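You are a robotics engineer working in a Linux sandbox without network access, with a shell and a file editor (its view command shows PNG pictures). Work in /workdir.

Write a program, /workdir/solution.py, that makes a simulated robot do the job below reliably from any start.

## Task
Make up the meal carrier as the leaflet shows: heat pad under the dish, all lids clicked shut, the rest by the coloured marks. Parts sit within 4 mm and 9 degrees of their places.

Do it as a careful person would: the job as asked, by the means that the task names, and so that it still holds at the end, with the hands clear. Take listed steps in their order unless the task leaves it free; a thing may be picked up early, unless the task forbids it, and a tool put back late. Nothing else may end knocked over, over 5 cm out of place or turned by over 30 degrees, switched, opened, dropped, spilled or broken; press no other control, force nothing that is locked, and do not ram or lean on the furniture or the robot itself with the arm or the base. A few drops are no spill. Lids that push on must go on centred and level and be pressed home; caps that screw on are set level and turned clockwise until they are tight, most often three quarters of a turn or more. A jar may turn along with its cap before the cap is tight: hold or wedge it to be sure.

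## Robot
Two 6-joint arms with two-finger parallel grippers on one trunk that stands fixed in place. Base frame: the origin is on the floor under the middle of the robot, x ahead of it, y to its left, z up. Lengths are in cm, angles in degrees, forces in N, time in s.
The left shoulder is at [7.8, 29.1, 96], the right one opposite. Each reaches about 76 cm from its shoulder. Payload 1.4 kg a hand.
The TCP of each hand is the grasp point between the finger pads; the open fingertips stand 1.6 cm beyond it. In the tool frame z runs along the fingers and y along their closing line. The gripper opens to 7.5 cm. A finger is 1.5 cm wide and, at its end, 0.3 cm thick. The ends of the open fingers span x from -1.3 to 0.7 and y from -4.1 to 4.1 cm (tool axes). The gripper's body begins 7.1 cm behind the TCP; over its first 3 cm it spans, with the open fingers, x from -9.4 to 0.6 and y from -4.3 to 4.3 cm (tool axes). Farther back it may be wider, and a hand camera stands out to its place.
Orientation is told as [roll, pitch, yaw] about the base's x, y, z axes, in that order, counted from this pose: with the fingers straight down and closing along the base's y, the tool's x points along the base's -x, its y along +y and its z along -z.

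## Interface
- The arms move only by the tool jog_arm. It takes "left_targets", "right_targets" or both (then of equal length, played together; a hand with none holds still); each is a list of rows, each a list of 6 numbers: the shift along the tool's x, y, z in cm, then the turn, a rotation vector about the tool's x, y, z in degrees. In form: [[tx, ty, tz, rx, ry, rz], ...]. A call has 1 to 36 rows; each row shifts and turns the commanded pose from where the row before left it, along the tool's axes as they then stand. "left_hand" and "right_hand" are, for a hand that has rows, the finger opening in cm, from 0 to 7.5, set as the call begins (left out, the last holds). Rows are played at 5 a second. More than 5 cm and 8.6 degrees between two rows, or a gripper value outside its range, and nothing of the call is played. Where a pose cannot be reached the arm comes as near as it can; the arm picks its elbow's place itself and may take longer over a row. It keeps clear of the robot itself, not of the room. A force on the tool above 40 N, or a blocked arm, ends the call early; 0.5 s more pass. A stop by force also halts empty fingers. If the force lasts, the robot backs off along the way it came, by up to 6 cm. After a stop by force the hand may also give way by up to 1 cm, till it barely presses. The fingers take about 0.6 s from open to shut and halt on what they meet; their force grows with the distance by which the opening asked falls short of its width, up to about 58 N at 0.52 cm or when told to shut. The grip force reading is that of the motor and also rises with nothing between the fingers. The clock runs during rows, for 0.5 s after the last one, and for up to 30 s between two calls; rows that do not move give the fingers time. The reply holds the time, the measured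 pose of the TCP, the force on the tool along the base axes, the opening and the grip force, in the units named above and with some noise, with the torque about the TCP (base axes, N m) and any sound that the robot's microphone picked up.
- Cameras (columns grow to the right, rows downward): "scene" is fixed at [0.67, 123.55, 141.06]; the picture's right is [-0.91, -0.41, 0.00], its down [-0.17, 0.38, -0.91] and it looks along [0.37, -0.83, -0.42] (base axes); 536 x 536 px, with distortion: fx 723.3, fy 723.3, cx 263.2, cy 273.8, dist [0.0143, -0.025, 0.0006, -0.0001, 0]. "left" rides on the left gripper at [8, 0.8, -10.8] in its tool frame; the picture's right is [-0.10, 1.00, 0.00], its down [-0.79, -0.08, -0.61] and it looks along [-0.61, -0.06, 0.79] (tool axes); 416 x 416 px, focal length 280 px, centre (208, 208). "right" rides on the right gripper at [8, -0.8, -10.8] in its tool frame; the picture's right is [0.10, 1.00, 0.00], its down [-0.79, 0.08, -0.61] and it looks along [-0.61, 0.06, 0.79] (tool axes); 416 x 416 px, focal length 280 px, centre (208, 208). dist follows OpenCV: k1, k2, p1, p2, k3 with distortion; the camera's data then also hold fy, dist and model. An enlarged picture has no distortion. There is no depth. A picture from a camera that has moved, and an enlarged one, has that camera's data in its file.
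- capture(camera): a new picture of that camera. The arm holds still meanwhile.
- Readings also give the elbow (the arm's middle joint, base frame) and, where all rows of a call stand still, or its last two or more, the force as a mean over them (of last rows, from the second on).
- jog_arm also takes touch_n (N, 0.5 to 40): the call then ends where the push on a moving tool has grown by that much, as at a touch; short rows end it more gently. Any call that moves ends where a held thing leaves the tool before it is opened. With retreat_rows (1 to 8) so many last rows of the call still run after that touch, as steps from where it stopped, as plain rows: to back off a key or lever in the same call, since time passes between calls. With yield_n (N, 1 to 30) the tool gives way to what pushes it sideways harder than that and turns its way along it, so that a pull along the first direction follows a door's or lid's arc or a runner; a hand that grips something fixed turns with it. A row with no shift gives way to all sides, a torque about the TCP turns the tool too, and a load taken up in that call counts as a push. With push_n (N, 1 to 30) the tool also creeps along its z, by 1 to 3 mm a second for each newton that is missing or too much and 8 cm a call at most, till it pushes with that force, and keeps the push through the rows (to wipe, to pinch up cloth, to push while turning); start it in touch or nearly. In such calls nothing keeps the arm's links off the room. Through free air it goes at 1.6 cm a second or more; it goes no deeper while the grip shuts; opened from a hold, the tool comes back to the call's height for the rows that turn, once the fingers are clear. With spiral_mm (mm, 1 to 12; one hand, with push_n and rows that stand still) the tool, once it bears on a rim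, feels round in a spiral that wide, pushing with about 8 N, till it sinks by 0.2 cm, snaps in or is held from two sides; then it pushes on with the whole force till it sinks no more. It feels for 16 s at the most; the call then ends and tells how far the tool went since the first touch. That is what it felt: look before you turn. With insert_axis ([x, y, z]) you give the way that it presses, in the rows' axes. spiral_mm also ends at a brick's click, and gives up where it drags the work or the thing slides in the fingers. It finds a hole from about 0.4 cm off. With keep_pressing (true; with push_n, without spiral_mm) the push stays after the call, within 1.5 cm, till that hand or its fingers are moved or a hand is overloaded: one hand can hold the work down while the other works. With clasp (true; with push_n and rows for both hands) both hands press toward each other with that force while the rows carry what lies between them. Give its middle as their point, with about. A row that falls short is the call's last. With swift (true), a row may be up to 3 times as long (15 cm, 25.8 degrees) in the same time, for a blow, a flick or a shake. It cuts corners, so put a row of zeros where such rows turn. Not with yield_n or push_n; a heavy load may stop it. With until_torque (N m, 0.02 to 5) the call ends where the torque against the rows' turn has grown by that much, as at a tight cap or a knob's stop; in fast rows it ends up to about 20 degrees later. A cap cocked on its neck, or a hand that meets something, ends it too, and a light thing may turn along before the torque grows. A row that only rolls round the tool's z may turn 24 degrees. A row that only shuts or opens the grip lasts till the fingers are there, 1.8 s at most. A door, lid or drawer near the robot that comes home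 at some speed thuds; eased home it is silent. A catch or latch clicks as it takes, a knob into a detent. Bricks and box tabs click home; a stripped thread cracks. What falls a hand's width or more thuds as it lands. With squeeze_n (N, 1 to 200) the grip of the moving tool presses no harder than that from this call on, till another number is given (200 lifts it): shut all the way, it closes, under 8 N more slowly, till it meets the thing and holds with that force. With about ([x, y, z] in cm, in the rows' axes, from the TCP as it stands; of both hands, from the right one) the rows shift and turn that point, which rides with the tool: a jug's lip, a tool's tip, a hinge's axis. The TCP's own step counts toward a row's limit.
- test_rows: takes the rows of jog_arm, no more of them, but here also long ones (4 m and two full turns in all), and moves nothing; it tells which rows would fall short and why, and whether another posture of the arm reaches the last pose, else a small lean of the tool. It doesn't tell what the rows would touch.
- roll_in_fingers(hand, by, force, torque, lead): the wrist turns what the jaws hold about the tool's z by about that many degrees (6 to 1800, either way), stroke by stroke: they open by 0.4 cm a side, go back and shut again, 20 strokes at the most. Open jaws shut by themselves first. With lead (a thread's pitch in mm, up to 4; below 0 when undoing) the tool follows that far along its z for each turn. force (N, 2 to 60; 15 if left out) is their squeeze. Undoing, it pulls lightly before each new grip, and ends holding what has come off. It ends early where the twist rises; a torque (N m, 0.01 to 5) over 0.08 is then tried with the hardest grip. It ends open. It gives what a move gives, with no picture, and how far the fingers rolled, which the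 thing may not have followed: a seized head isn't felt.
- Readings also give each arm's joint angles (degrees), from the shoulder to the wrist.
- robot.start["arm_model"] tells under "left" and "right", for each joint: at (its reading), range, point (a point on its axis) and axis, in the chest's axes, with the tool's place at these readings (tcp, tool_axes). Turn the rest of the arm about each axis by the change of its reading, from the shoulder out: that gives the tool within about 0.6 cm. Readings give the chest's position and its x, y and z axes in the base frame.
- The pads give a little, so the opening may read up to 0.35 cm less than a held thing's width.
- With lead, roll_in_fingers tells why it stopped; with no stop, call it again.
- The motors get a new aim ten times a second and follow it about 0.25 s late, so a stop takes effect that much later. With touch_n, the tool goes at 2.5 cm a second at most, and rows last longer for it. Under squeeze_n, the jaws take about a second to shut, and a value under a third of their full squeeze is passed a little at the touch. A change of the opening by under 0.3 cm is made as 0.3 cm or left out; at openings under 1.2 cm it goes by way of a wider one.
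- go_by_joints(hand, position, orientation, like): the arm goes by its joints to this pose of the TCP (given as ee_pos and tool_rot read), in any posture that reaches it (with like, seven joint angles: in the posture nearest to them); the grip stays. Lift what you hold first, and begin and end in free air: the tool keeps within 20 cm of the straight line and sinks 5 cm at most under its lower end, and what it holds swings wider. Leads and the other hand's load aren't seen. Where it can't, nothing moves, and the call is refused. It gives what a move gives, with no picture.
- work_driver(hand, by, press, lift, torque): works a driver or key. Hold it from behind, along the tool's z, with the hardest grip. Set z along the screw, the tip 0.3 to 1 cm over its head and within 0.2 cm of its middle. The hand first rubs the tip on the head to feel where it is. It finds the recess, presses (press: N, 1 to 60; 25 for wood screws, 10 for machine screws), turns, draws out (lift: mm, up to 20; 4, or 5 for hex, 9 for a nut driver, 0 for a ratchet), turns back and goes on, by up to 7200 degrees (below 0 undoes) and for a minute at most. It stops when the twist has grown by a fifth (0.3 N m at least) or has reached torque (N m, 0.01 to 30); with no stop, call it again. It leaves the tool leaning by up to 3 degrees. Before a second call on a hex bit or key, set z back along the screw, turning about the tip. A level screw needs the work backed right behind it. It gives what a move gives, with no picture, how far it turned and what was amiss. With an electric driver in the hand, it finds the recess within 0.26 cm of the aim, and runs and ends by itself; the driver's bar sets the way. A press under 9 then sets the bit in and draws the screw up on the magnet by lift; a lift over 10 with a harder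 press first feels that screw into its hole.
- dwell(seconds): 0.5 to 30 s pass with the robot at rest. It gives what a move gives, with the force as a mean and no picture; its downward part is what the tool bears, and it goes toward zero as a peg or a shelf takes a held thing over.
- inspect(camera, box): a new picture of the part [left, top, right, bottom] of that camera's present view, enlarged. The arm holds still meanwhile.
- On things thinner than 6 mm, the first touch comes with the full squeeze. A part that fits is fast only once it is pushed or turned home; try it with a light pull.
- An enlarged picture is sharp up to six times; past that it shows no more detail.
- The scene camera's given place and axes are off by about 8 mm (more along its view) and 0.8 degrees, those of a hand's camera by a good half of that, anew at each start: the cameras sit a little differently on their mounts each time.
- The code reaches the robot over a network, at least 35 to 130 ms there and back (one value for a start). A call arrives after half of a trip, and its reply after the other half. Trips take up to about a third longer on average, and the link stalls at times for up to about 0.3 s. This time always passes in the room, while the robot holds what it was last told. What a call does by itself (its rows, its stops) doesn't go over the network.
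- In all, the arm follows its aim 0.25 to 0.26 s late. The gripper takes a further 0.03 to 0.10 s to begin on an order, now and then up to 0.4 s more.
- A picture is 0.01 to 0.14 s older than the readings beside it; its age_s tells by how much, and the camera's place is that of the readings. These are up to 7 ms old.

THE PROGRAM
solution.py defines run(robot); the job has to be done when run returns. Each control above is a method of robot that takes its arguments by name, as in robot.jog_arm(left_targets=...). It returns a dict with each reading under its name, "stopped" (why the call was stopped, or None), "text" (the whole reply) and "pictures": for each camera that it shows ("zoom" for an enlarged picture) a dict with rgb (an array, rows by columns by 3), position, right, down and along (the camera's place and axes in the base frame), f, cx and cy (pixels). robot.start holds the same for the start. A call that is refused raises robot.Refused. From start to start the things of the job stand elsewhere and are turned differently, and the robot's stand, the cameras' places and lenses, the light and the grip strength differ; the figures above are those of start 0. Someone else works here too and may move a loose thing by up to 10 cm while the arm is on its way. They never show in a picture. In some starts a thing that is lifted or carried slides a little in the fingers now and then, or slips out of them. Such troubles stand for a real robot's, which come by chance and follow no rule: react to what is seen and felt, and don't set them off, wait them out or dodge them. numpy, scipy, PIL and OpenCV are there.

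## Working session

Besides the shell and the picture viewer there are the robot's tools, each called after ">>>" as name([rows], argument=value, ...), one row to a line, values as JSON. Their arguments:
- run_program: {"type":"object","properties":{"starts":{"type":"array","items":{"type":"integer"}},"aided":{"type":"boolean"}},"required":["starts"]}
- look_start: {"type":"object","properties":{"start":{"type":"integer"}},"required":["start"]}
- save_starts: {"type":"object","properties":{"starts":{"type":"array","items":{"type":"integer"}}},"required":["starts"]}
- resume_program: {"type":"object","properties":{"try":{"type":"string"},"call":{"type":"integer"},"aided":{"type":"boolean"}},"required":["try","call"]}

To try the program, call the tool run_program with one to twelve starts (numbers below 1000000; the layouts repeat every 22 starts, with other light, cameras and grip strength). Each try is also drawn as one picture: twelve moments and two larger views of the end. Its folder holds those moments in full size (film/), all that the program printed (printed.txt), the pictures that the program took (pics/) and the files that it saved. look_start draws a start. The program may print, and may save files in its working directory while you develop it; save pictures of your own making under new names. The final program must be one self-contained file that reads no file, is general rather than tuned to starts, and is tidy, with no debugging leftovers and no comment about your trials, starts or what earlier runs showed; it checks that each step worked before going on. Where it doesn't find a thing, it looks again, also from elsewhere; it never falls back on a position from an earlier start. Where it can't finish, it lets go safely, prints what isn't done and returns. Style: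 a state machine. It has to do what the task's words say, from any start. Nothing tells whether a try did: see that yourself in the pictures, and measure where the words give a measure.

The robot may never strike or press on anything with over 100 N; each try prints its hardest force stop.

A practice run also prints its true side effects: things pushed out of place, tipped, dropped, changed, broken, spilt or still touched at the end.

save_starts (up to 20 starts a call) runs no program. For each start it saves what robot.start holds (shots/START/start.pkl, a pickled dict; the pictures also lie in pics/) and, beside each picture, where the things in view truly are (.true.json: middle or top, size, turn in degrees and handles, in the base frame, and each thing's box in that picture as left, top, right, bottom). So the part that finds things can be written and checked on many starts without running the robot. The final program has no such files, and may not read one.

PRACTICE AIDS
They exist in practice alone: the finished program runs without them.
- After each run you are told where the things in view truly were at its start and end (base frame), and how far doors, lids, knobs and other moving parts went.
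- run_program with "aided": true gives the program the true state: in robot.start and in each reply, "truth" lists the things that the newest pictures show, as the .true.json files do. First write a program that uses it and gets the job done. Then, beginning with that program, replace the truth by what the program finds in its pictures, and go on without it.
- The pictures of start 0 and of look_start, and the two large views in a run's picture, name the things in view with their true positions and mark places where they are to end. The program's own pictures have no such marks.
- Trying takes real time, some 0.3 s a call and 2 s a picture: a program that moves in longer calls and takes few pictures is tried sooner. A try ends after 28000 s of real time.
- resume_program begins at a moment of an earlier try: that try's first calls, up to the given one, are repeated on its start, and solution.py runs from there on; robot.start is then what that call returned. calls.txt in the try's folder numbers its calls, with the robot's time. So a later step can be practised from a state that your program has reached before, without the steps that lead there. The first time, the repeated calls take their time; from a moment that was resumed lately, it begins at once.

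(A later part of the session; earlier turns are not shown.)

```bash
cd /workdir; cat src/a_head.py src/b_shapes.py
```

```text
"""Makes up the meal carrier as its leaflet shows.

Lengths are in cm and angles in degrees. Poses are 4 x 4 matrices. The world
frame is the carrier's: origin in the middle of its top, x away from the robot,
y to the left, z up.
"""
import contextlib
import copy
import math
from functools import cached_property, lru_cache

import cv2
import numpy as np
from scipy.ndimage import gaussian_filter1d
from scipy.spatial.transform import Rotation


# ---------------------------------------------------------------- poses

def shift(x=0.0, y=0.0, z=0.0):
    pose = np.eye(4)
    pose[:3, 3] = x, y, z
    return pose


def turn(axis, degrees):
    i, j = {"x": (1, 2), "y": (2, 0), "z": (0, 1)}[axis]
    cos, sin = math.cos(math.radians(degrees)), math.sin(math.radians(degrees))
    pose = np.eye(4)
    pose[i, i], pose[i, j], pose[j, i], pose[j, j] = cos, -sin, sin, cos
    return pose


def inverse(pose):
    result = np.eye(4)
    result[:3, :3] = pose[:3, :3].T
    result[:3, 3] = -pose[:3, :3].T @ pose[:3, 3]
    return result


def apply(pose, points):
    return np.asarray(points, float) @ pose[:3, :3].T + pose[:3, 3]


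def nudged(pose, step):
    """The pose shifted by step[:3] and turned about its own origin by step[3:], in outer axes."""
    result = pose.copy()
    result[:3, :3] = cv2.Rodrigues(np.radians(np.asarray(step[3:], float)))[0] @ pose[:3, :3]
    result[:3, 3] += step[:3]
    return result


def difference(goal, pose):
    """The step for which nudged(pose, step) is the goal."""
    rotation = Rotation.from_matrix(goal[:3, :3] @ pose[:3, :3].T)
    return np.r_[goal[:3, 3] - pose[:3, 3], rotation.as_rotvec(degrees=True)]


def yaw_of(pose):
    return math.degrees(math.atan2(pose[1, 0], pose[0, 0]))


def lean_of(pose):
    return math.degrees(math.acos(min(1.0, pose[2, 2])))


def upright(pose, height):
    return shift(pose[0, 3], pose[1, 3], height) @ turn("z", yaw_of(pose))


FINGERS_DOWN = turn("y", 180)


# ---------------------------------------------------------------- shapes

def outline(half_x, half_y, radius, per_corner=12):
    """Points round a rounded rectangle, anticlockwise."""
    angle = (np.arange(4)[:, None] + np.linspace(0, 1, per_corner + 1)).ravel() * np.pi / 2
    corner = np.repeat([[1, 1], [-1, 1], [-1, -1], [1, -1]], per_corner + 1, axis=0)
    return corner * [half_x - radius, half_y - radius] + radius * np.c_[np.cos(angle), np.sin(angle)]


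def sample_loop(corners, spacing):
    """Evenly spaced points along a closed polygon, and its direction at each."""
    steps = np.roll(corners, -1, axis=0) - corners
    lengths = np.linalg.norm(steps, axis=1) + 1e-9
    ends = np.cumsum(lengths)
    count = int(np.clip(ends[-1] / spacing, 20, 110))
    along = (np.arange(count) + 0.5) * ends[-1] / count
    i = np.searchsorted(ends, along)
    directions = steps[i] / lengths[i, None]
    return corners[i] + directions * (along - ends[i] + lengths[i])[:, None], directions


class Solid:
    """A convex stack of rounded rectangles, each given as height, half sizes and corner radius."""

    def __init__(self, colour, layers, at=(0, 0), hollows=()):
        self.colour, self.at, self.hollows = colour, np.array(at, float), hollows
        self.probes = np.linspace(0, 1, 96 if len(hollows) == 1 else 32) ** 1.5
        self.layers = np.array(layers, float)
        self.corners = np.vstack([np.c_[outline(a, b, r) + at, np.full(52, z)] for z, a, b, r in layers])
        self.low, self.high = self.layers[0, 0], self.layers[-1, 0]
        _, self.half_x, self.half_y, self.radius = self.layers[np.argmax(self.layers[:, 1])]
        self.middle = np.r_[self.at, (self.low + self.high) / 2]
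        self.bound = np.linalg.norm(self.corners - self.middle, axis=1).max()

    def distance(self, points):
        local = np.abs(points - self.middle)
        x, y = local[..., 0] - self.half_x + self.radius, local[..., 1] - self.half_y + self.radius
        side = np.hypot(np.maximum(x, 0), np.maximum(y, 0)) + np.minimum(np.maximum(x, y), 0) - self.radius
        end = local[..., 2] - (self.high - self.low) / 2
        result = np.hypot(np.maximum(side, 0), np.maximum(end, 0)) + np.minimum(np.maximum(side, end), 0)
        for hollow in self.hollows:
            result = np.maximum(result, -hollow.distance(points))
        return result

    def hides(self, points, eye, margin):
        rays = eye - points
        lengths = np.linalg.norm(rays, axis=1)
        rays = rays / lengths[:, None]
        nearest = np.sum((self.middle - points) * rays, axis=1)
        close = np.linalg.norm(points + rays * nearest[:, None] - self.middle, axis=1) < self.bound + margin
        first = np.clip(nearest - self.bound, 0.25, lengths)[close]
        last = np.clip(nearest + self.bound, 0.25, lengths)[close]
        along = first[:, None] + (last - first)[:, None] * self.probes
        result = np.zeros(len(points), bool)
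        result[close] = self.distance(points[close, None] + rays[close, None] * along[..., None]).min(axis=1) < margin
        return result


def disc(colour, radius, low, high, bevel=0.0, at=(0, 0)):
    top = radius - bevel
    layers = [(low, radius, radius, radius), (high - bevel, radius, radius, radius), (high, top, top, top)]
    return Solid(colour, layers if bevel else layers[:2], at)


def cone(colour, bottom, top, low, high):
    return Solid(colour, [(low, bottom, bottom, bottom), (high, top, top, top)])


def block(colour, half_x, half_y, radius, low, high, rounding=0.0, at=(0, 0), hollows=()):
    layers = []
    for angle in np.radians([-90, -60, -30, 0, 0, 30, 60, 90] if rounding else [-90, 90]):
        lower = len(layers) < (4 if rounding else 1)
        inset = rounding * (1 - math.cos(angle))
        height = (low + rounding if lower else high - rounding) + rounding * math.sin(angle)
        layers.append((height, half_x - inset, half_y - inset, max(radius - inset, 0.01)))
    return Solid(colour, layers, at, hollows)


class Loaf(Solid):
    """A solid that is rounded all over, and widest at a quarter of its height."""

    def __init__(self, colour, half_x, half_y, height):
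        super().__init__(colour, [(0, half_x, half_y, half_y), (height, half_x, half_y, half_y)])
        around, up = np.meshgrid(np.radians(np.arange(0, 360, 9)), np.radians(np.arange(-85, 86, 10)))
        x, y, z = (np.sign(wave) * np.abs(wave) ** power
                   for wave, power in ((np.cos(around), 0.76), (np.sin(around), 0.76), (np.sin(up), 0.57)))
        girth = np.cos(up) ** 0.57
        z = height / 4 * (1 + z * np.where(z > 0, 2.85, 1))
        self.corners = np.c_[(half_x * girth * x).ravel(), (half_y * girth * y).ravel(), z.ravel()]


class Basin(Solid):
    """The dish: rounded below, with thin walls round its filling."""

    def __init__(self):
        layers = [*block(None, 4.25, 5.75, 0.75, 0, 9, 0.3).layers[:4], (4.55, 4.25, 5.75, 0.75)]
        super().__init__(WHITE, layers, hollows=[block(None, 3.99, 5.49, 0.5, 2.5, 9)])


class Line:
    """A level closed line on a thing, with the colours within and without where they are known.
    Of some lines only the side toward the eye shows."""

    def __init__(self, half_x, half_y, radius, height, at=(0, 0), within=None, without=None, near_only=False):
        corners = np.c_[outline(half_x, half_y, radius) + at, np.full(52, height)]
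        self.points, self.directions = sample_loop(corners, 0.35)
        self.change = np.zeros(3) if within is None else np.subtract(without, within)
        self.near_only = near_only

    def facing(self, eye):
        return (np.cross(eye - self.points, self.directions)[:, 2] > 0) | (not self.near_only)


def ring(radius, height, at=(0, 0), within=None, without=None):
    return Line(radius, radius, radius, height, at, within, without)


class Thing:
    """Solids and lines with a pose. It looks the same after a turn by its period; 0 stands for round."""

    def __init__(self, name, solids, lines=(), period=0, tint=None):
        self.name, self.solids, self.lines, self.period = name, solids, list(lines), period
        self.height = max([solid.high for solid in solids], default=0)
        self.bound = max([np.linalg.norm(solid.corners, axis=1).max() for solid in solids], default=0)
        self.tint = tint or (solids[0] if solids else None)
        self.pose = None

    def distance(self, points):
        local = apply(inverse(self.pose), points)
        return np.min([solid.distance(local) for solid in self.solids], axis=0)

    def belongings(self):
        """The things that it may stick in."""
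        return []


class Hold:
    """A way to take a part: how wide it is there, where the fingertips meet it, the hand's yaws on it,
    and how far along the part they may go when the place itself is out of reach."""

    def __init__(self, width, height, at=(0, 0), yaws=None, slide=0):
        self.width, self.height, self.at, self.yaws, self.slide = width, height, at, yaws, slide


class Part(Thing):
    """A thing to be put in. Its seat is a pose on its host, and it goes in by `depth` to get there,
    the last `entry` of that with little room."""

    def __init__(self, name, solids, lines, holds, squeeze, period=0, tint=None):
        super().__init__(name, solids, lines, period, tint)
        self.holds, self.squeeze = holds, squeeze
        self.host = self.seat = self.depth = self.entry = self.stand = None
        self.snaps = self.done = False
        self.tries = 0

    def belongings(self):
        return [self.host, self.stand]

    def on(self, host, seat, depth, snaps=False):
        self.host, self.seat, self.depth, self.entry, self.snaps = host, seat, depth, depth, snaps
        return self

    def into(self, carrier, pocket=None, raised=0.0, yaw=0):
        _, at, *_, depth = {**ROUND_POCKETS, **OBLONG_POCKETS}[pocket or self.name]
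        return self.on(carrier, shift(*at, raised - depth) @ turn("z", yaw), depth - raised)


GREY, DARK, WHITE = (118, 121, 130), (45, 46, 50), (215, 208, 199)
ORANGE, GREEN, YELLOW, TEAL = (195, 125, 42), (105, 150, 60), (195, 170, 55), (56, 135, 140)
GOLD, PURPLE, BROWN, PINK = (205, 178, 65), (132, 85, 155), (95, 60, 38), (205, 146, 157)
RED, BLUE, CRUST, PASTA = (185, 55, 50), (45, 88, 170), (165, 112, 55), (170, 132, 50)

# Round pockets: colour of the mark, place, radius of the hole, radii of the mark, depth.
ROUND_POCKETS = {
    "soup pot": (ORANGE, (8.8, 13.5), 2.6, 2.6, 3.1, 2.2),
    "pea pot": (GREEN, (8.8, 5.3), 2.6, 2.6, 3.1, 2.2),
    "custard pot": (YELLOW, (8.8, -2.9), 2.6, 2.6, 3.1, 2.2),
    "cup": (TEAL, (8.8, -12.5), 2.6, 2.6, 3.1, 2.6),
    "butter": (GOLD, (1.8, -8.2), 1.9, 1.9, 2.3, 0.8),
    "jam": (PURPLE, (-3.8, -8.2), 1.9, 1.9, 2.3, 0.8),
    "salt": (WHITE, (3.0, -14.8), 1.2, 1.2, 1.6, 1.6),
    "pepper": (BROWN, (-0.8, -14.8), 1.2, 1.2, 1.6, 1.6),
    "peg": (PINK, (-4.8, -14.8), 0.45, 0.9, 1.3, 1.6),
}
# Oblong pockets: colour of the stripe on the floor, place, half sizes, depth.
OBLONG_POCKETS = {
    "dish": (None, (-1.0, 10.3), 4.4, 5.9, 3.0),
    "roll": (None, (-1.0, -0.7), 4.45, 2.7, 1.2),
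    "fork": (RED, (-9.7, 8.8), 1.5, 8.1, 0.8),
    "spoon": (BLUE, (-9.7, -8.8), 1.5, 8.1, 0.8),
}
TABLE, TRAY_FLOOR = -3.6, -3.2


def make_carrier():
    hollows, lines = [], []
    for colour, at, hole, inner, outer, depth in ROUND_POCKETS.values():
        hollows.append(disc(None, hole, -depth, 5, at=at))
        lines += [ring(outer, 0, at, colour, GREY), ring(inner, 0, at, DARK if hole == inner else GREY, colour)]
    for stripe, at, half_x, half_y, depth in OBLONG_POCKETS.values():
        hollows.append(block(None, half_x, half_y, 0.3, -depth, 5, at=at))
        lines.append(Line(half_x, half_y, 0.3, 0, at, DARK, GREY))
        if stripe:
            lines.append(Line(0.4, 7.5, 0.01, 0.03 - depth, at, stripe, GREY))
    x, y = OBLONG_POCKETS["dish"][1]
    ribs = [block(None, 0.17, 5.15, 0.01, -3, -2.6, at=(x + side, y)) for side in (-2.93, 2.93)]
    carrier = Thing("carrier", [block(None, 13, 18, 1.5, TABLE, 0, hollows=hollows)] + ribs, lines)
    carrier.pose = np.eye(4)
    return carrier


def make_leaflet():
    """The room that is kept free for the leaflet, which leans back behind the carrier."""
    leaflet = Thing("leaflet", [block(WHITE, 2, 21.5, 0.01, 0, 30, at=(2, 0))])
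    leaflet.pose = shift(17.6, 0, TABLE) @ turn("y", 17)
    return leaflet


def make_tray():
    body = block(None, 15.55, 12.5, 1.0, 0, 1.0, hollows=[block(None, 15.2, 12.15, 0.7, TRAY_FLOOR - TABLE, 5)])
    return Thing("tray", [body], [Line(15.5, 12.45, 1.0, 1.0), Line(15.2, 12.15, 0.7, 0.8)], 180)


def make_pot(name, colour, height, inner, grip_height, filling=None):
    level = height - 0.8 if filling else 1
    body = Solid(colour, [(z, radius, radius, radius) for z, radius in ((0, 2.25), (0.25, 2.47), (height, 2.5))],
                 hollows=[disc(None, inner, level, 99)])
    lines = [Line(inner, inner, inner, height, near_only=True)]
    if filling:
        lines.append(ring(inner, level, within=filling, without=np.multiply(colour, 0.5)))
    return Part(name, [body], lines, [Hold(5, grip_height)], 20, tint=disc(colour, 2.4, 0, height - 2))


def make_portion(name, colour):
    return Part(name, [cone(colour, 1.75, 1.8, 0.7, 1.9), cone(WHITE, 1.7, 1.75, 0, 0.7)], [ring(1.8, 1.9)],
                [Hold(3.6, 1.0)], 10)


def make_shaker(name, colour):
    return Part(name, [disc(colour, 1.06, 0, 3.55), disc(WHITE, 1.1, 3.55, 4.5, 0.3)], [ring(0.8, 4.5)],
                [Hold(2.2, 2.3)], 20)


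def make_cutlery(name, colour):
    solids = [block(colour, 4.65, 1.2, 0.55, 0, 2, 0.53, at=(-3.1, 0)), block(None, 3.1, 1.3, 1.0, 0.6, 1.4, at=(4.7, 0))]
    return Part(name, solids, [], [Hold(2.4, 0.95, (-2.3, 0), (0, 180))], 30, 360)


def make_parts(carrier):
    """The parts in the order of the leaflet."""
    pad = Part("heat pad", [block(RED, 2.5, 5.4, 0.53, 0, 1.6, 0.5)], [], [Hold(5, 0.5, yaws=(90,), slide=2.5)], 35, 180)
    pad.into(carrier, "dish").entry = 0.4
    walls = [Hold(0.26, 3.0, (4.12, 0), (-90, 90)), Hold(0.26, 3.0, (0, 5.62), (0, 180))]
    dish = Part("dish", [Basin()], [Line(3.99, 5.49, 0.5, 4.55, (0, 0), PASTA, WHITE, True),
                                    Line(3.99, 5.49, 0.5, 2.5, (0, 0), PASTA, WHITE)],
                walls, 40, 180, block(PASTA, 3, 4.2, 1, 2.6, 3.4))
    dish.into(carrier, raised=pad.height)
    cover = Part("dish lid", [block(BLUE, 4.62, 6.11, 1.0, 0, 1.16, 0.45), block(WHITE, 0.6, 2.4, 0.1, 1.16, 2.83)],
                 [Line(0.6, 2.4, 0.1, 2.83)], [Hold(1.2, 1.4, yaws=(90,))], 40, 180)
    cover.on(dish, shift(z=dish.height - 0.55), 0.55, True)
    cup = make_pot("cup", TEAL, 8, 2.2, 5.0).into(carrier)
    pots = [make_pot(name, ROUND_POCKETS[name][0], 5, 2.3, 2.7, filling).into(carrier) for name, filling in
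            (("custard pot", (215, 200, 130)), ("pea pot", (120, 170, 75)), ("soup pot", (215, 140, 65)))]
    spout = Part("cup lid", [disc(TEAL, 2.9, 0, 1.14), disc(WHITE, 1.0, 1.14, 2.33)],
                 [ring(2.9, 1.14), ring(1.0, 2.33), ring(0.44, 2.33)], [Hold(5.8, 0.2)], 30)
    spout.on(cup, shift(z=cup.height - 0.6), 0.6, True)
    lids = [Part("snap lid", [disc(WHITE, 2.95, 0, 1.1, 0.12)], [ring(2.9, 1.05)], [Hold(5.9, 0.2)], 30)
            .on(pot, shift(z=pot.height - 0.6), 0.6, True) for pot in pots]
    bands = [ring(0.4, 1.6 * number + height, (0, 0), *colours) for number in range(8)
             for height, colours in ((0.75, (RED, WHITE)), (1.45, (WHITE, RED)))]
    straw = Part("straw", [disc(WHITE, 0.4, 0, 13.5)], bands, [Hold(0.8, 10.2)], 8, tint=disc(None, 0.4, 0, 13.5))
    straw.on(spout, shift(z=-6.85), 9.18)
    straw.stand = Thing("holder", [disc(WHITE, 1.1, 0, 3.5)], [ring(1.1, 3.5)])
    roll = Part("roll", [Loaf(CRUST, 4.25, 2.5, 4)], [], [Hold(5, 1.4, yaws=(0,))], 4, 180).into(carrier)
    peg = Part("peg", [disc(PINK, 0.88, 1.6, 3.4, 0.1), disc(PINK, 0.4, 0, 1.6)], [], [Hold(1.8, 1.9)], 25).into(carrier)
    peg.stand = Thing("holder", [disc(WHITE, 1.1, -0.2, 1.6)])
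    return [pad, dish, cover, cup, *pots, spout, *lids, straw,
            make_portion("jam", PURPLE).into(carrier), make_portion("butter", GOLD).into(carrier), roll,
            peg, make_shaker("pepper", BROWN).into(carrier), make_shaker("salt", WHITE).into(carrier),
            make_cutlery("spoon", BLUE).into(carrier, yaw=-90), make_cutlery("fork", RED).into(carrier, yaw=-90)]


# The outline that a hand's camera sees of a finger, y counted from its pad.
FINGER_OUTLINE = np.array([[0.76, 2.1, -4.7], [0.66, 0.73, -1.15], [0.66, 0.24, 1.59],
                           [0.54, 0.02, 1.62], [-0.63, -0.04, 1.4], [-4.37, 0.17, -2.8]])
# Cuts across a finger: z, from x to x, thickness.
FINGER_CUTS = np.array([[1.6, -0.7, 0.66, 0.28], [-1.15, -3.0, 0.7, 0.75], [-4.7, -6.1, 0.8, 2.15], [-6.9, -9.9, 0.8, 2.5]])
OPEN = 7.5


def finger_pieces(width):
    """The corners of convex pieces that cover both fingers and their rail, in the tool frame."""
    pieces = [np.array([(x, y, z) for x in (-9.9, 0.9) for y in (-6.5, 6.5) for z in (-6.8, -9)])]
    for side in (1, -1):
        for cuts in zip(FINGER_CUTS, FINGER_CUTS[1:]):
            pieces.append(np.array([(x, side * (width / 2 + y), z) for z, back, front, thick in cuts
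                                    for x in (back, front) for y in (0, thick)]))
    return pieces


# The corners of the gripper's body and of its camera's bracket.
HAND_PIECES = [np.array([(x, y, z) for x in xs for y in (-half, half) for z in zs])
               for xs, half, zs in (((-8.6, 0), 4, (-9, -26)), ((0, 11), 2, (-10.5, -14.5)))]


def make_fingers():
    lines = []
    for side in (1, -1):
        corners = (FINGER_OUTLINE + (0, OPEN / 2, 0)) * (1, side, 1)
        for start, end, count in zip(corners, corners[1:], (24, 20, 3, 3, 24)):
            line = ring(1, 0, within=DARK, without=GREY)
            line.points = np.linspace(start, end, count + 4)[2:-2]
            line.directions = np.tile(side * (end - start) / np.linalg.norm(end - start), (count, 1))
            lines.append(line)
    return Thing("fingers", [], lines)
```

```bash
cd /workdir; cat src/c_vision.py
```

```text
# ---------------------------------------------------------------- seeing

def chroma(rgb):
    """Two numbers for a colour that do not change with the shading."""
    log = np.log(np.asarray(rgb, np.float32) + 12)
    return np.stack([(log[..., 0] - log[..., 1]) * 0.707, (log[..., 0] + log[..., 1] - 2 * log[..., 2]) * 0.408], -1)


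def look_up(image, pixels):
    flat = np.asarray(pixels, np.float32).reshape(-1, 2)
    padded = np.zeros((-(-len(flat) // 512) * 512 or 512, 2), np.float32)
    padded[:len(flat)] = flat
    values = cv2.remap(image, padded.reshape(-1, 512, 2), None, cv2.INTER_LINEAR)
    return values.reshape(len(padded), -1)[:len(flat)].reshape(pixels.shape[:-1] + image.shape[2:])


class View:
    """A picture with its camera's pose; `free` is 1 where the robot's own hand is not in the way."""

    def __init__(self, picture, pose, balance):
        self.rgb = picture["rgb"].astype(np.float32) * np.float32(balance)
        self.pose, self.focal = pose, picture["f"]
        self.centre = np.array([picture["cx"], picture["cy"]]) - 0.5
        self.free = np.zeros(self.rgb.shape[:2], np.float32)
        self.free[4:-4, 4:-4] = 1
        self.chroma = chroma(cv2.GaussianBlur(self.rgb, (0, 0), 0.8))

    @cached_property
    def grain(self):
        """Near an edge, the unit vector at twice the angle of its normal; elsewhere about zero."""
        log = np.log(self.rgb + 25)
        fine, wide = cv2.GaussianBlur(log, (0, 0), 0.9), cv2.GaussianBlur(log, (0, 0), 3)
        dx, dy = (cv2.Sobel(fine - 0.7 * wide, cv2.CV_32F, *order) / 8 for order in ((1, 0), (0, 1)))
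        xx, yy, xy = (np.sum(product, axis=2) for product in (dx * dx, dy * dy, dx * dy))
        grain = np.dstack([xx - yy, 2 * xy]) / (xx + yy + 0.0008)[..., None]
        return cv2.GaussianBlur(grain, (0, 0), 1.6)

    def likeness(self, colour):
        """How well each pixel has the colour, from 0 to 1."""
        hue = chroma(colour)
        size = np.linalg.norm(hue)
        if size < 0.1:
            bright = np.clip(self.rgb.mean(axis=2) / 40 - 1.8, 0, 1)
            return bright * np.exp(-0.5 * np.sum((self.chroma - hue) ** 2, axis=2) / 0.08 ** 2)
        along, across = self.chroma @ hue / size ** 2, self.chroma @ (hue[::-1] * np.float32([-1, 1])) / size ** 2
        angle = np.arctan2(across, along) / (0.14 + 0.045 / size)
        return np.clip(3.3 * along - 1.2, 0, 1) * np.clip(5 - 2 * along, 0, 1) * np.exp(-0.5 * angle ** 2)

    def project(self, points):
        local = (points - self.pose[:3, 3]) @ self.pose[:3, :3]
        return self.centre + self.focal * local[..., :2] / np.maximum(local[..., 2:], 0.5)

    def cover(self, corners, border=7):
        hull = cv2.convexHull(np.clip(self.project(corners), -3000, 3000).round().astype(np.int32))
        cv2.fillConvexPoly(self.free, hull, 0)
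        cv2.polylines(self.free, [hull], True, 0, border)


class Edges:
    """Points on the edges that a view should show of a thing, in the thing's own frame."""

    def __init__(self, thing, pose, view, others=()):
        points, directions, changes, hues, owners = [], [], [], [], []

        def add(where, way, change, hue, owner):
            for column, value in zip((points, directions, changes, hues), (where, way, change, hue)):
                column.append(np.broadcast_to(value, (len(where), np.shape(value)[-1])))
            owners.append(np.full(len(where), owner))

        for number, solid in enumerate(thing.solids):
            if solid.colour is not None:
                hull = cv2.convexHull(view.project(apply(pose, solid.corners)).astype(np.float32),
                                      clockwise=True, returnPoints=False).ravel()
                hue = chroma(solid.colour)
                add(*sample_loop(solid.corners[hull], 0.3), np.zeros(3), hue * (np.linalg.norm(hue) > 0.2), number)
        eye = view.pose[:3, 3]
        for line in thing.lines:
            facing = line.facing(apply(inverse(pose), eye))
            add(line.points[facing], line.directions[facing], line.change, np.zeros(2), -1)
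        self.points, self.directions, self.changes, self.hues = map(np.vstack, (points, directions, changes, hues))
        owners = np.concatenate(owners)
        world = apply(pose, self.points)
        seen = look_up(view.free, view.project(world)) > 0.9
        for number, solid in enumerate(thing.solids):
            test = seen & (owners != number)
            seen[test] = ~solid.hides(self.points[test], apply(inverse(pose), eye), -0.03)
        for other in (other for other in others if other is not thing):
            back = inverse(other.pose)
            for solid in other.solids if seen.any() else ():
                margin = 0.0 if solid.hollows else 0.12
                seen[seen] = ~solid.hides(apply(back, world[seen]), apply(back, eye), margin)
        self.share = seen.mean()
        self.points, self.directions = self.points[seen], self.directions[seen]
        self.changes, self.hues = self.changes[seen], self.hues[seen]

    def pixels(self, pose, view):
        """Where the points fall in the picture, and the outward normals there."""
        pixels = view.project(apply(pose, self.points))
        along = view.project(apply(pose, self.points + 0.01 * self.directions)) - pixels
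        return pixels, along[:, ::-1] * [-1, 1] / (np.linalg.norm(along, axis=1, keepdims=True) + 1e-9)

    def measure(self, pose, view, reach):
        """For each point, how many pixels farther out the picture's edge lies, and whether there is one."""
        pixels, normals = self.pixels(pose, view)
        offsets = np.arange(-reach - 3, reach + 3.01, 0.5)
        probes = pixels[:, None] + offsets[:, None] * normals[:, None]
        slope = gaussian_filter1d(look_up(view.rgb, probes), 1.3, axis=1, order=1, mode="nearest") * 2
        strength = np.linalg.norm(slope, axis=2) + 1e-6
        known = np.linalg.norm(self.changes, axis=1, keepdims=True)
        agreement = np.einsum("nsc,nc->ns", slope, self.changes / (known + 1e-9)) / strength
        weight = np.where(known > 0, np.clip(2.5 * agreement - 0.75, 0, 1), 1)
        tint = np.einsum("nsc,nc->ns", look_up(view.chroma, probes), self.hues)
        fall = (np.roll(tint, 4, axis=1) - np.roll(tint, -4, axis=1)) / (np.sum(self.hues ** 2, axis=1)[:, None] + 1e-9)
        weight = weight * np.where(self.hues.any(axis=1)[:, None], np.clip(0.1 + 3 * fall, 0.05, 1), 1)
        peak = (strength > np.roll(strength, 1, axis=1)) & (strength >= np.roll(strength, -1, axis=1))
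        merit = peak * (np.abs(offsets) <= reach) * weight * strength ** 2 / (strength ** 2 + 80)
        merit *= look_up(view.free, probes) > 0.9
        best = np.argmax(merit * np.exp(-0.5 * (offsets / reach) ** 2), axis=1).clip(1, len(offsets) - 2)
        rows = np.arange(len(best))
        before, top, after = (strength[rows, best + k] for k in (-1, 0, 1))
        found = offsets[best] + 0.25 * np.clip((before - after) / np.minimum(before - 2 * top + after, -1e-6), -1, 1)
        return found, merit[rows, best] > 0.1


def robust_step(rows, misses, prior, pull, reach):
    """The step that explains most of the misses, and its information matrix."""
    step = np.zeros(6)
    for scale in (0.5, 0.3, 0.2, 0.2):
        weight = 1 / (1 + ((misses - rows @ step) / (scale * reach)) ** 2) / 0.8 ** 2
        information = prior + rows.T @ (rows * weight[:, None])
        step = np.linalg.solve(information, rows.T @ (misses * weight) + pull)
    return step, information


class Fit:
    """Refines a thing's pose by its edges in some views, from a guess with the given covariance.

    Its quality is the share of the expected edge points that are there; for that, each view may be a hair off.
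    """

    def __init__(self, thing, guess, covariance, views, others=(), reaches=(5, 3, 2, 2), start=None):
        prior = np.linalg.inv(covariance)
        self.pose = guess if start is None else start
        for number, reach in enumerate(reaches):
            if number % 2 == 0:
                edges = [Edges(thing, self.pose, view, others) for view in views]
            rows, misses = [np.zeros((0, 6))], [np.zeros(0)]
            for edge, view in zip(edges, views):
                if len(edge.points):
                    found, good = edge.measure(self.pose, view, reach)
                    rows.append(self.gradient(edge, view)[good])
                    misses.append(found[good])
            step, information = robust_step(np.vstack(rows), np.concatenate(misses), prior,
                                            prior @ difference(guess, self.pose), reach)
            self.pose = nudged(self.pose, step)
        self.covariance = np.linalg.inv(information)
        self.count, self.hits = sum(len(edge.points) for edge in edges), 0
        for row, miss in zip(rows, misses):
            rest = miss - row @ step
            rest -= row @ robust_step(row, rest, np.linalg.inv(spread(0.03, 0.03, 0.03, 0.1, 0.1, 0.1)), 0, 3)[0]
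            self.hits += int(np.sum(np.abs(rest) < 0.8))
        self.quality = self.hits / max(self.count, 20)

    def gradient(self, edge, view):
        world = apply(self.pose, edge.points)
        pixels, normals = edge.pixels(self.pose, view)
        depth = (world - view.pose[:3, 3]) @ view.pose[:3, 2]
        local = np.c_[normals * view.focal, -np.sum(normals * (pixels - view.centre), axis=1)] / depth[:, None]
        push = local @ view.pose[:3, :3].T
        return np.c_[push, np.radians(np.cross(world - self.pose[:3, 3], push))]


def spread(*deviations):
    return np.diag(np.square(deviations))


def search_carrier(view, middle, heights):
    """The carrier's rough pose: the level place at which its coloured marks match the picture best."""
    cells = 3
    grid = np.mgrid[-36:36:1 / cells, -36:36:1 / cells].transpose(1, 2, 0) + middle
    marks = []
    for yaw in range(-30, 31, 3):
        mark = np.zeros((38 * cells, 44 * cells, 2), np.float32)
        for colour, at, _, inner, outer, _ in ROUND_POCKETS.values():
            x, y = (apply(turn("z", yaw), (*at, 0))[:2] + (19, 22)) * cells * 16
            cv2.circle(mark, (int(y), int(x)), int((inner + outer) * cells * 8), chroma(colour).tolist(), 1, cv2.LINE_8, 4)
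        marks.append((yaw, cv2.GaussianBlur(mark, (0, 0), 0.8)))
    best = (-1, None)
    for height in heights:
        pixels = view.project(np.dstack([grid, np.full(grid.shape[:2], height)]))
        flat = look_up(view.chroma, pixels)
        flat = flat - cv2.GaussianBlur(flat, (0, 0), 2.5)
        flat *= (look_up(view.free, pixels) / (np.linalg.norm(flat, axis=2) + 0.12))[..., None]
        for yaw, mark in marks:
            _, match, _, (column, row) = cv2.minMaxLoc(cv2.matchTemplate(flat, mark, cv2.TM_CCORR))
            if match > best[0]:
                best = (match, shift(*(grid[row, column] + (19, 22)), height) @ turn("z", yaw))
    return best[1]


class SideCamera:
    """The fixed camera. It looks across the hand cameras' line of sight, and so shows the depths that they can't."""

    def __init__(self, robot):
        self.robot, self.whole = robot, robot.start["pictures"]["scene"]
        self.pose, self.balance = camera_pose(self.whole), np.ones(3)

    def enlarge(self, place, size):
        """A new view that is `size` wide at the place."""
        local = apply(inverse(self.pose), place)
        room = min(self.whole["rgb"].shape[:2]) - 1
        side = min(int(self.whole["f"] * size / local[2]), room)
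        middle = self.whole["f"] * local[:2] / local[2] + (self.whole["cx"], self.whole["cy"])
        corner = np.clip(middle - side / 2, 0, room - side).astype(int)
        reply = self.robot.inspect(camera="scene", box=np.r_[corner, corner + side].tolist())
        return View(reply["pictures"]["zoom"], self.pose, self.balance)


def tint_points(thing):
    """Points within the thing that show its colour from every side."""
    solid = thing.tint
    box = np.mgrid[-1:1:5j, -1:1:5j, -1:1:3j].reshape(3, -1).T
    points = solid.middle + box * [0.85 * solid.half_x, 0.85 * solid.half_y, 0.35 * (solid.high - solid.low)]
    return points[solid.distance(points) < -0.02][::2]


def search(thing, views, places, orientations, others=()):
    """The poses, out of the places and orientations, at which the views show the thing best, each with its score."""
    masks = []
    for view in views:
        masked = copy.copy(view)
        masked.free = view.free.copy()
        for other in others:
            for solid in other.solids:
                if solid.colour is not None:
                    masked.cover(apply(other.pose, solid.corners), 1)
        masks.append(masked.free)
    tinted = thing.tint.colour is not None
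    maps = [np.dstack([view.likeness(thing.tint.colour) * mask if tinted else mask, mask, view.grain * mask[..., None]])
            for view, mask in zip(views, masks)]

    def colour_score(spots, points):
        sums = sum(look_up(layers[..., :2], view.project(spots[:, None] + points)).mean(axis=1)
                   for view, layers in zip(views, maps))
        return sums[:, 0] / (sums[:, 1] + 0.15)

    def edge_score(spots, pose):
        sums, count = np.zeros((len(spots), 2)), 1
        for view, layers in zip(views, maps):
            edges = Edges(thing, pose, view)
            if len(edges.points):
                points, normals = apply(pose, edges.points)[::2] - pose[:3, 3], edges.pixels(pose, view)[1][::2]
                doubled = np.c_[normals[:, 0] ** 2 - normals[:, 1] ** 2, 2 * normals[:, 0] * normals[:, 1]]
                values = look_up(layers, view.project(spots[:, None] + points))
                sums += np.c_[np.einsum("snc,nc->s", values[..., 2:], doubled), values[..., 1].sum(axis=1)]
                count = max(count, len(points) / edges.share)
        return np.maximum(sums[:, 0], 0) / (sums[:, 1] + 0.4 * count)

    if tinted:
        places = places[colour_score(places, thing.tint.middle[None]) > 0.3]
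    found = []
    for orientation in orientations:
        colours = colour_score(places, apply(orientation, tint_points(thing))) if tinted else np.ones(len(places))
        spots, colours = places[colours > 0.35], colours[colours > 0.35]
        _, blocks = np.unique(np.floor(spots / (7, 7, 1)), axis=0, return_inverse=True)
        for number in np.unique(blocks):
            inside = spots[blocks == number]
            scores = colours[blocks == number] * edge_score(inside, shift(*inside.mean(axis=0)) @ orientation)
            found.append((scores.max(), shift(*inside[scores.argmax()]) @ orientation))
    return sorted(found, key=lambda item: -item[0])


def locate(thing, guess, covariance, views, others):
    """The fit from the guess or, if that is poor, the best one within three deviations of it."""
    best = Fit(thing, guess, covariance, views, others)
    if best.quality > 0.8:
        return best
    variances, ways = np.linalg.eigh(covariance[:3, :3])
    steps = [0.2 * np.arange(-count, count + 1) for count in (15 * np.sqrt(variances)).round()]
    places = guess[:3, 3] + np.stack(np.meshgrid(*steps), -1).reshape(-1, 3) @ ways.T
    orientations = [shift(*-guess[:3, 3]) @ guess]
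    variances, ways = np.linalg.eigh(covariance[3:, 3:])
    for variance, way in zip(variances, ways.T):
        if variance > 15 and (thing.period or abs(way @ guess[:3, 2]) < 0.7):
            orientations += [nudged(orientations[0], np.r_[0, 0, 0, share * math.sqrt(variance) * way])
                             for share in (-2.4, -1.6, -0.8, 0.8, 1.6, 2.4)]
    for _, start in search(thing, views, places, orientations)[:4]:
        fit = Fit(thing, guess, covariance, views, others, start=start)
        best = fit if fit.hits > 1.05 * best.hits else best
    return best
```

```bash
cd /workdir; cat src/d_kin.py src/e_joints.py src/f_arm.py
```

```text
# ---------------------------------------------------------------- the arms

class Kinematics:
    """One arm in the robot's base frame.

    Its six angles are azimuth, shoulder, elbow, wrist pitch, wrist yaw and roll,
    counted alike for the left and the right arm.
    """
    MOVING = [0, 1, 3, 4, 5, 6]
    ZERO = np.array([0, 0, 0, 0, 90.0, 0])

    def __init__(self, model, chest):
        point = np.array(model["point"])[self.MOVING] + chest
        axis = np.array(model["axis"])[self.MOVING]
        side = np.sign(axis[0, 2])
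        self.sign = np.array([side, 1, 1, 1, -side, side])
        self.low, self.high = np.sort([self.angles(r) for r in np.transpose(model["range"])], axis=0)
        self.shoulder = shift(point[0, 0], point[0, 1], point[1, 2])
        self.offset = np.linalg.norm((point[1] - point[0])[:2])
        self.upper = np.linalg.norm(point[2] - point[1])
        self.fore = np.linalg.norm(point[3] - point[2])
        bend = math.acos((point[2] - point[1]) @ (point[3] - point[2]) / self.upper / self.fore)
        self.straight = self.angles(model["at"])[2] - math.degrees(bend)
        wrist = point[4] - axis[4] * ((point[4] - point[3]) @ axis[4])
        self.link = np.linalg.norm(wrist - point[3])
        self.tool = np.array(model["tool_axes"]) @ (np.array(model["tcp"]) + chest - wrist)

    def angles(self, reading):
        return self.sign * (np.array(reading)[self.MOVING] - self.ZERO)

    def reading(self, q):
        return np.insert(self.sign * q + self.ZERO, 2, 0).tolist()

    def forward(self, q):
        upper, fore = math.radians(q[1]), math.radians(q[1] + q[2] - self.straight)
        reach = self.offset + self.upper * math.sin(upper) + self.fore * math.sin(fore)
        height = self.upper * math.cos(upper) + self.fore * math.cos(fore)
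        return (self.shoulder @ turn("z", q[0]) @ shift(reach, 0, height) @ turn("y", q[1] + q[2] + q[3] - 180)
                @ shift(z=-self.link) @ turn("x", q[4]) @ FINGERS_DOWN @ turn("z", q[5]) @ shift(*self.tool))

    def backward(self, pose):
        """The angles for a pose of the TCP; a pose that is too far gives a straight elbow."""
        wrist = apply(pose, -self.tool) - self.shoulder[:3, 3]
        azimuth = math.degrees(math.atan2(wrist[1], wrist[0]))
        m = turn("z", -azimuth) @ pose @ FINGERS_DOWN
        pitch, yaw = math.atan2(m[0, 2], m[2, 2]), -math.asin(np.clip(m[1, 2], -1, 1))
        roll = -math.atan2(m[1, 0], m[1, 1])
        reach = math.hypot(wrist[0], wrist[1]) - self.offset + self.link * math.sin(pitch)
        height = wrist[2] + self.link * math.cos(pitch)
        cos = (reach ** 2 + height ** 2 - self.upper ** 2 - self.fore ** 2) / (2 * self.upper * self.fore)
        bend = math.acos(np.clip(cos, -1, 1))
        upper = math.atan2(reach, height) - math.atan2(self.fore * math.sin(bend), self.upper + self.fore * math.cos(bend))
        shoulder, elbow = math.degrees(upper), math.degrees(bend) + self.straight
        return np.array([azimuth, shoulder, elbow, 180 + math.degrees(pitch) - shoulder - elbow,
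                         math.degrees(yaw), math.degrees(roll)])

    def margin(self, q):
        """How far the nearest joint is from its end, or the elbow from being straight."""
        return min(np.min(q - self.low), np.min(self.high - q), q[2] - self.straight - 6)


def slopes(function, values):
    """How the pose that the function gives changes with each of its values."""
    pose = function(values)
    columns = []
    for step in np.eye(len(values)) * 1e-3:
        moved = function(values + step)
        spin = moved[:3, :3] @ pose[:3, :3].T
        columns.append(np.r_[moved[:3, 3] - pose[:3, 3], np.degrees([spin[2, 1], spin[0, 2], spin[1, 0]])])
    return np.transpose(columns) * 1e3


def read_pose(reply, hand):
    roll, pitch, yaw = reply[hand + "_tool_rot"]
    return shift(*reply[hand + "_ee_pos"]) @ turn("z", yaw) @ turn("y", pitch) @ turn("x", roll) @ FINGERS_DOWN


def camera_pose(picture):
    pose = shift(*picture["position"])
    pose[:3, :3] = Rotation.from_matrix(np.c_[picture["right"], picture["down"], picture["along"]]).as_matrix()
    return pose


SHOULDER, ELBOW, WRIST = 1, 2, [3, 4, 5]


class Interrupted(Exception):
    """The robot has stopped a move: the hand met something, or lost what it held."""


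class Joints:
    """Drives one arm by its joint angles and makes up for their friction.

    A joint at rest stays put while its command is within a band, `sag` +- `friction` from its reading.
    """
    BACKLASH = np.array([0.13, 0, 0, 0, 0, 0])

    def __init__(self, robot, hand):
        self.robot, self.hand = robot, hand
        self.kin = Kinematics(robot.start["arm_model"][hand], np.array(robot.start["chest position"]))
        self.sag = self.unloaded_sag = np.array([0, 0.05, -0.7, 0.35, 0, 0])
        self.friction = np.array([0.35, 1.75, 1.0, 1.15, 1.15, 0.9])
        self.sag_doubt = np.full(6, 0.3)
        self.breakaway = {1: np.full(6, 0.2), -1: np.full(6, 0.2)}
        self.command = self.q = self.kin.backward(read_pose(robot.start, hand))
        self.sliding = np.zeros(6), np.zeros(6)
        self.heard = ""
        self.take(robot.start)

    def take(self, reply):
        """Keeps the readings of a reply; the TCP's place refines the rounded joint angles."""
        q = self.kin.angles(reply[self.hand + "_joint angles"])
        weight = np.array([100, 100, 100, 25, 25, 25])
        a = slopes(self.kin.forward, q) * weight[:, None]
        miss = difference(read_pose(reply, self.hand), self.kin.forward(q)) * weight
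        self.note(q + np.linalg.solve(a.T @ a + np.eye(6) * 1000, a.T @ miss))
        self.width = reply[self.hand + "_grip_width"]
        self.force = np.array(reply.get(self.hand + "_mean force", reply[self.hand + "_ft_force"]))

    def note(self, motors):
        self.motors = motors
        self.q = np.clip(self.q, motors - self.BACKLASH, motors + self.BACKLASH)

    def relaxed(self, q, command):
        """The command in the middle of each joint's band; a joint with backlash keeps its command."""
        return np.where(self.BACKLASH > 0, command, q + self.sag)

    def play(self, commands, grip=None, **options):
        """Plays the commanded joint angles, one a row, or more rows where the step is too long."""
        rows, pose, last = [], self.kin.forward(self.command), self.command
        for command in commands:
            step = difference(self.kin.forward(command), pose)
            count = int(max(np.linalg.norm(step[:3]) / 4.5, np.linalg.norm(step[3:]) / 7.8)) + 1
            for q in np.linspace(last, command, count + 1)[1:]:
                goal = self.kin.forward(q)
                rows.append((difference(inverse(pose) @ goal, np.eye(4)).round(5).tolist(), q))
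                pose = goal
            last = command
        if grip is not None:
            options[self.hand + "_hand"] = float(np.clip(grip, 0, OPEN))
        for first in range(0, len(rows), 36):
            batch = rows[first:first + 36]
            reply = self.robot.jog_arm(**{self.hand + "_targets": [row for row, _ in batch]}, **options)
            self.command = batch[-1][1]
            self.take(reply)
            self.heard += reply["text"]
            if reply["stopped"] and "push_n" not in options:
                self.back_off(0.8)
                raise Interrupted(reply["stopped"])

    def stay(self, rows, **options):
        self.play([self.command] * rows, **options)

    def shut(self, squeeze):
        """Closes the fingers on a thing, whose weight will then change the sag."""
        for _ in range(6):
            before = self.width
            self.stay(1, grip=0, squeeze_n=squeeze)
            if before - self.width < 0.05:
                break
        self.unloaded_sag, self.sag_doubt = self.sag, self.sag_doubt + [0, 0.4, 0.4, 0.3, 0.1, 0.1]

    def release(self, opening):
        self.sag, self.sag_doubt = self.unloaded_sag, self.sag_doubt + 0.1
        self.play([self.relaxed(self.q, self.command)] * 3, grip=opening)

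    def back_off(self, height):
        """After a call that has changed the robot's commanded pose: rises, and makes that pose known again."""
        start = self.kin.forward(self.motors)
        row = (0.75 * start[2, :3]).tolist() + [0, 0, 0]
        for _ in range(10):
            self.take(self.robot.jog_arm(**{self.hand + "_targets": [row] * 2}))
            if self.kin.forward(self.motors)[2, 3] > start[2, 3] + height:
                break
        command = self.motors + self.sag
        pose = self.kin.forward(command)
        angles = Rotation.from_matrix((pose @ FINGERS_DOWN)[:3, :3]).as_euler("xyz", degrees=True)
        with contextlib.suppress(self.robot.Refused):
            self.take(self.robot.go_by_joints(hand=self.hand, position=pose[:3, 3].tolist(),
                                              orientation=angles.tolist(), like=self.kin.reading(command)))
        self.command = command

    def follow(self, path, learn=True, **options):
        """Moves the links through the joint angles of the path; each motor leads by its friction."""
        commands, way, run, anchor = [], np.zeros(6), np.zeros(6), self.q
        start, lead = self.q, self.command - self.q
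        for q in path:
            step = np.where(np.abs(q - anchor) > 0.06, q - anchor, 0)
            turned = (step != 0) & (np.sign(step) != way)
            way = np.where(turned, np.sign(step), way)
            run = np.where(turned, 0, run) + np.abs(step)
            lead = np.where(turned, self.sag + way * (self.friction + self.BACKLASH), lead)
            if not commands:
                commands.append(anchor + lead)
            commands.append(q + lead)
            anchor = anchor + step
        last = commands[-1]
        self.play(commands + [last] * 2 + [self.relaxed(path[-1], last)], **options)
        self.sag_doubt = np.hypot(self.sag_doubt, 0.004 * np.linalg.norm(path[-1] - start))
        self.sliding = last - self.motors, way * (run > 0.35)
        if learn:
            self.learn()

    def learn(self):
        """Corrects the bands of the joints that were sliding at the end of the last move."""
        lag, way = self.sliding
        miss = np.clip(lag - self.sag - way * self.friction, -0.6 - 2 * self.sag_doubt, 0.6 + 2 * self.sag_doubt)
        variance = np.minimum(self.sag_doubt ** 2 + 0.02, 0.5)
        gain = np.abs(way) * variance / (variance + 0.08)
        self.sag = self.sag + gain * miss
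        self.friction = np.clip(self.friction + 0.3 * way * (1 - gain) * miss, 0.15, 3)
        self.sag_doubt = np.sqrt(variance * (1 - gain))

    def tap(self, step):
        """Makes a very small step: the command leaves the band for a moment only."""
        way = np.sign(step) * (np.abs(step) > 0.06)
        start, middle = self.q, self.relaxed(self.q + step * np.abs(way), self.command)
        breakaway = np.where(way > 0, self.breakaway[1], self.breakaway[-1])
        pulse = self.relaxed(start, self.command) + way * (self.friction + breakaway + np.abs(step) / 0.8)
        self.play([pulse, pulse, middle, middle])
        went = (self.q - start) * way
        short = np.where(went < 0.03, np.maximum(np.abs(step), 0.3), np.abs(step) - went)
        for sign, values in self.breakaway.items():
            values += 0.7 * np.clip(short, -0.5, 0.5) * (way == sign)


class Arm(Joints):
    """An arm that knows where its hand truly is.

    A Kalman filter, fed by the carrier's edges in the hand camera's pictures, holds what
    the readings miss: offsets, gains and sag of the joints, the place of the arm's base
    in the world, that of the fingers on the wrist, and a rest that is valid near the last picture.
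    """
    BASE, HAND, LOCAL, STRETCH = slice(15, 21), slice(21, 27), slice(27, 33), slice(33, 39)
    DOUBT = np.array([2.5] * 6 + [0.15] * 6 + [0.5] * 3 + [3, 3, 3, 0.1, 0.1, 5]
                     + [0.06, 0.06, 0.06, 0.4, 0.4, 0.4] + [0.07, 0.07, 0.07, 0.15, 0.15, 0.15] + [0.5] * 6)

    def __init__(self, robot, hand):
        super().__init__(robot, hand)
        self.given_mount = inverse(read_pose(robot.start, hand)) @ camera_pose(robot.start["pictures"][hand])
        self.mount = self.given_mount
        self.side = 1 if hand == "left" else -1
        self.base = np.eye(4)
        self.errors = np.zeros(len(self.DOUBT))
        self.covariance = np.diag(self.DOUBT ** 2)
        self.seen_at = self.q
        self.picture, self.balance = None, np.ones(3)

    def kept(self, q):
        return math.exp(-np.linalg.norm(q - self.seen_at) / 20)

    def tool_at(self, q, errors=None):
        """The true pose of the TCP in the world at these joint angles."""
        errors = self.errors if errors is None else errors
        upper, fore, hand = np.sin(np.radians(np.cumsum(q[1:4]) - [0, self.kin.straight, 0]))
        bent = q + errors[:6] + errors[6:12] * (q - [0, 45, 60, 55, 0, 0]) / 50
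        bent[1:4] += errors[12:15] * [upper + fore - 1.7, fore - 1, hand - 0.35]
        bent[:3] += errors[self.STRETCH].reshape(3, 2) @ np.maximum([32, 22] - (q[2] - self.kin.straight) * np.ones(2), 0) / 10
        pose = nudged(np.eye(4), errors[self.BASE]) @ self.base @ self.kin.forward(bent)
        return nudged(pose, errors[self.LOCAL] * self.kept(q)) @ nudged(np.eye(4), errors[self.HAND])

    @property
    def tool(self):
        return self.tool_at(self.q)

    def solve(self, goal, rounds=4):
        nominal = inverse(self.base) @ goal
        for _ in range(rounds):
            q = self.kin.backward(nominal)
            nominal = self.kin.forward(q) @ inverse(self.tool_at(q)) @ goal
        return self.kin.backward(nominal)

    def nearest(self, goal):
        """The joint angles for the goal, which is drawn toward the shoulder if it is too far."""
        inward = (self.base @ self.kin.shoulder)[:2, 3] - goal[:2, 3]
        for step in np.linspace(0, 0.4, 60):
            q = self.solve(shift(*(step * inward)) @ goal, 2)
            if q[2] - self.kin.straight > 9:
                break
        return np.clip(self.solve(shift(*(step * inward)) @ goal), self.kin.low + 3, self.kin.high - 3)

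    def path(self, start, goal, speed):
        """Joint angles along a straight line that starts and ends gently, at about `speed` cm a row."""
        (first, from_yaw), (last, to_yaw) = (split_yaw(pose) for pose in (start, goal))
        step = difference(last, first)
        length = max(np.linalg.norm(step[:3]), np.linalg.norm(step[3:]) / 2, abs(to_yaw - from_yaw) / 2)
        shares = np.linspace(0, 1, int(1.2 * length / speed) + 3)[1:]
        path = []
        for share in shares - 0.08 * np.sin(2 * np.pi * shares):
            pose = nudged(first, share * step)
            path.append(self.nearest(nudged(pose, [0, 0, 0, 0, 0, from_yaw + share * (to_yaw - from_yaw)])))
        return path

    def move(self, goal, speed=3.0):
        self.follow(self.path(self.tool, goal, speed))

    def rise(self, height):
        self.move(shift(z=height) @ self.tool, 1.2)

    def joint_step(self, carried, goal, joints, turning=0.0):
        """The step of the given joints that brings a carried frame to the goal; its lean matters least."""
        weight = np.array([1, 1, 1, 0.03, 0.03, 0.002 + 0.017 * turning])
        a = slopes(lambda q: self.tool_at(q) @ carried, self.q) * weight[:, None] * np.isin(range(6), joints)
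        miss = difference(goal, self.tool @ carried) * weight
        return np.linalg.solve(a.T @ a + 1e-4 * np.eye(6), a.T @ miss)

    def slant(self, carried):
        """How a carried frame moves for each cm that the shoulder alone lowers it, and the shoulder's step for that."""
        motion = slopes(lambda q: self.tool_at(q) @ carried, self.q)[:3, SHOULDER]
        return motion / -motion[2], np.eye(6)[SHOULDER] / -motion[2]

    def settle(self, carried, goal, tolerance, heights, turning=0.0):
        """Brings a carried frame to within `heights` above the goal, and to where the shoulder alone would take
        it to the goal. Its yaw is judged at the distance `turning`."""
        for _ in range(12):
            way, _ = self.slant(carried)
            height = (self.tool @ carried)[2, 3] - goal[2, 3]
            level = heights[0] <= height <= heights[1]
            target = shift(*(-way * (height if level else np.mean(heights)))) @ goal
            miss = difference(target, self.tool @ carried)
            off = max(math.hypot(*miss[:2]), abs(math.radians(miss[5])) * turning)
            if level and off < tolerance:
                break
            if math.hypot(*miss[:2]) > 0.7 or abs(miss[2]) > 0.7 or np.linalg.norm(miss[3:]) > 4:
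                self.move(target @ inverse(carried), 1.0)
            elif level:
                step = self.joint_step(carried, target, WRIST + [SHOULDER], turning)
                self.tap(step * np.isin(range(6), WRIST))
            else:
                self.tap(self.joint_step(carried, target, WRIST + [SHOULDER], turning))

    def creep(self, carried, goal, turning=0.0):
        """A short move of a carried frame without the first joint; says how far it went up."""
        start = (self.tool @ carried)[2, 3]
        count = int(abs(goal[2, 3] - start) / 0.5) + 3
        step = self.joint_step(carried, goal, WRIST + [SHOULDER, ELBOW], turning)
        self.follow(np.linspace(self.q, self.q + step, count)[1:], learn=False)
        went = (self.tool @ carried)[2, 3] - start
        if went / (goal[2, 3] - start) > 0.5:
            self.learn()
        return went

    def photograph(self):
        self.picture = self.robot.capture(camera=self.hand)["pictures"][self.hand]
        self.note(self.kin.backward(camera_pose(self.picture) @ inverse(self.given_mount)))
        kept = np.ones(len(self.errors))
        kept[self.LOCAL] = 0.9 * self.kept(self.q)
        self.errors *= kept
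        self.covariance = self.covariance * np.outer(kept, kept) + np.diag((1 - kept ** 2) * self.DOUBT ** 2)
        self.seen_at = self.q
        return self.view()

    def view(self):
        """The last picture, with the camera's pose as it is known now."""
        view = View(self.picture, self.tool @ self.mount, self.balance)
        self.mask(view, finger_pieces(self.width), 7)
        return view

    def mask(self, view, pieces, border):
        frame = self.tool
        for piece in pieces:
            view.cover(apply(frame, piece), border)

    def rebase(self, change):
        """Takes over a change of the world frame."""
        known = nudged(np.eye(4), self.errors[self.BASE])
        self.base = inverse(known) @ change @ known @ self.base

    def register(self, view, carrier, others, reaches=(5, 3, 2, 2)):
        """Corrects the arm's model and the view's pose by the carrier's edges, if they fit."""
        frame = self.tool
        lever = -np.eye(6)
        lever[:3, 3:] = np.radians(np.cross(frame[:3, 3], np.eye(3)))
        effect = lever @ slopes(lambda errors: self.tool_at(self.q, errors), self.errors)
        expected = effect @ self.covariance @ effect.T
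        fit = Fit(carrier, np.eye(4), expected, [view], others, reaches)
        if fit.hits >= 40 and fit.quality > 0.55:
            gain = self.covariance @ effect.T @ np.linalg.inv(expected)
            start, goal = self.errors, inverse(fit.pose) @ frame
            for _ in range(3):
                miss = lever @ difference(goal, self.tool) + effect @ (self.errors - start)
                self.errors = start + gain @ miss
            self.covariance = self.covariance - gain @ (expected - fit.covariance) @ gain.T
            view.pose = self.tool @ self.mount
        return fit

    def find_fingers(self, pictures):
        """Measures where the camera sits on the hand; in the mean of the pictures only the fingers stay sharp."""
        mean = dict(pictures[0], rgb=np.mean([picture["rgb"] for picture in pictures], axis=0))
        view = View(mean, self.mount, np.ones(3))
        fit = Fit(make_fingers(), np.eye(4), spread(0.5, 0.5, 0.5, 0.4, 0.4, 0.4), [view],
                  reaches=(26, 18, 12, 8, 5, 3, 2, 2))
        if fit.quality > 0.6:
            self.mount = inverse(fit.pose) @ self.mount
        return fit.quality > 0.6


def hand_pose(position, yaw, tilt, lean=0.0):
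    """With tilt the fingers point forward; lean turns their closing line out of the level."""
    return shift(*position) @ turn("z", yaw) @ turn("y", -tilt) @ turn("x", lean) @ FINGERS_DOWN


def split_yaw(pose):
    """A hand's pose turned back to yaw zero, and its yaw."""
    yaw = math.degrees(math.atan2(-pose[0, 1], pose[1, 1]))
    return nudged(pose, [0, 0, 0, 0, 0, -yaw]), yaw
```

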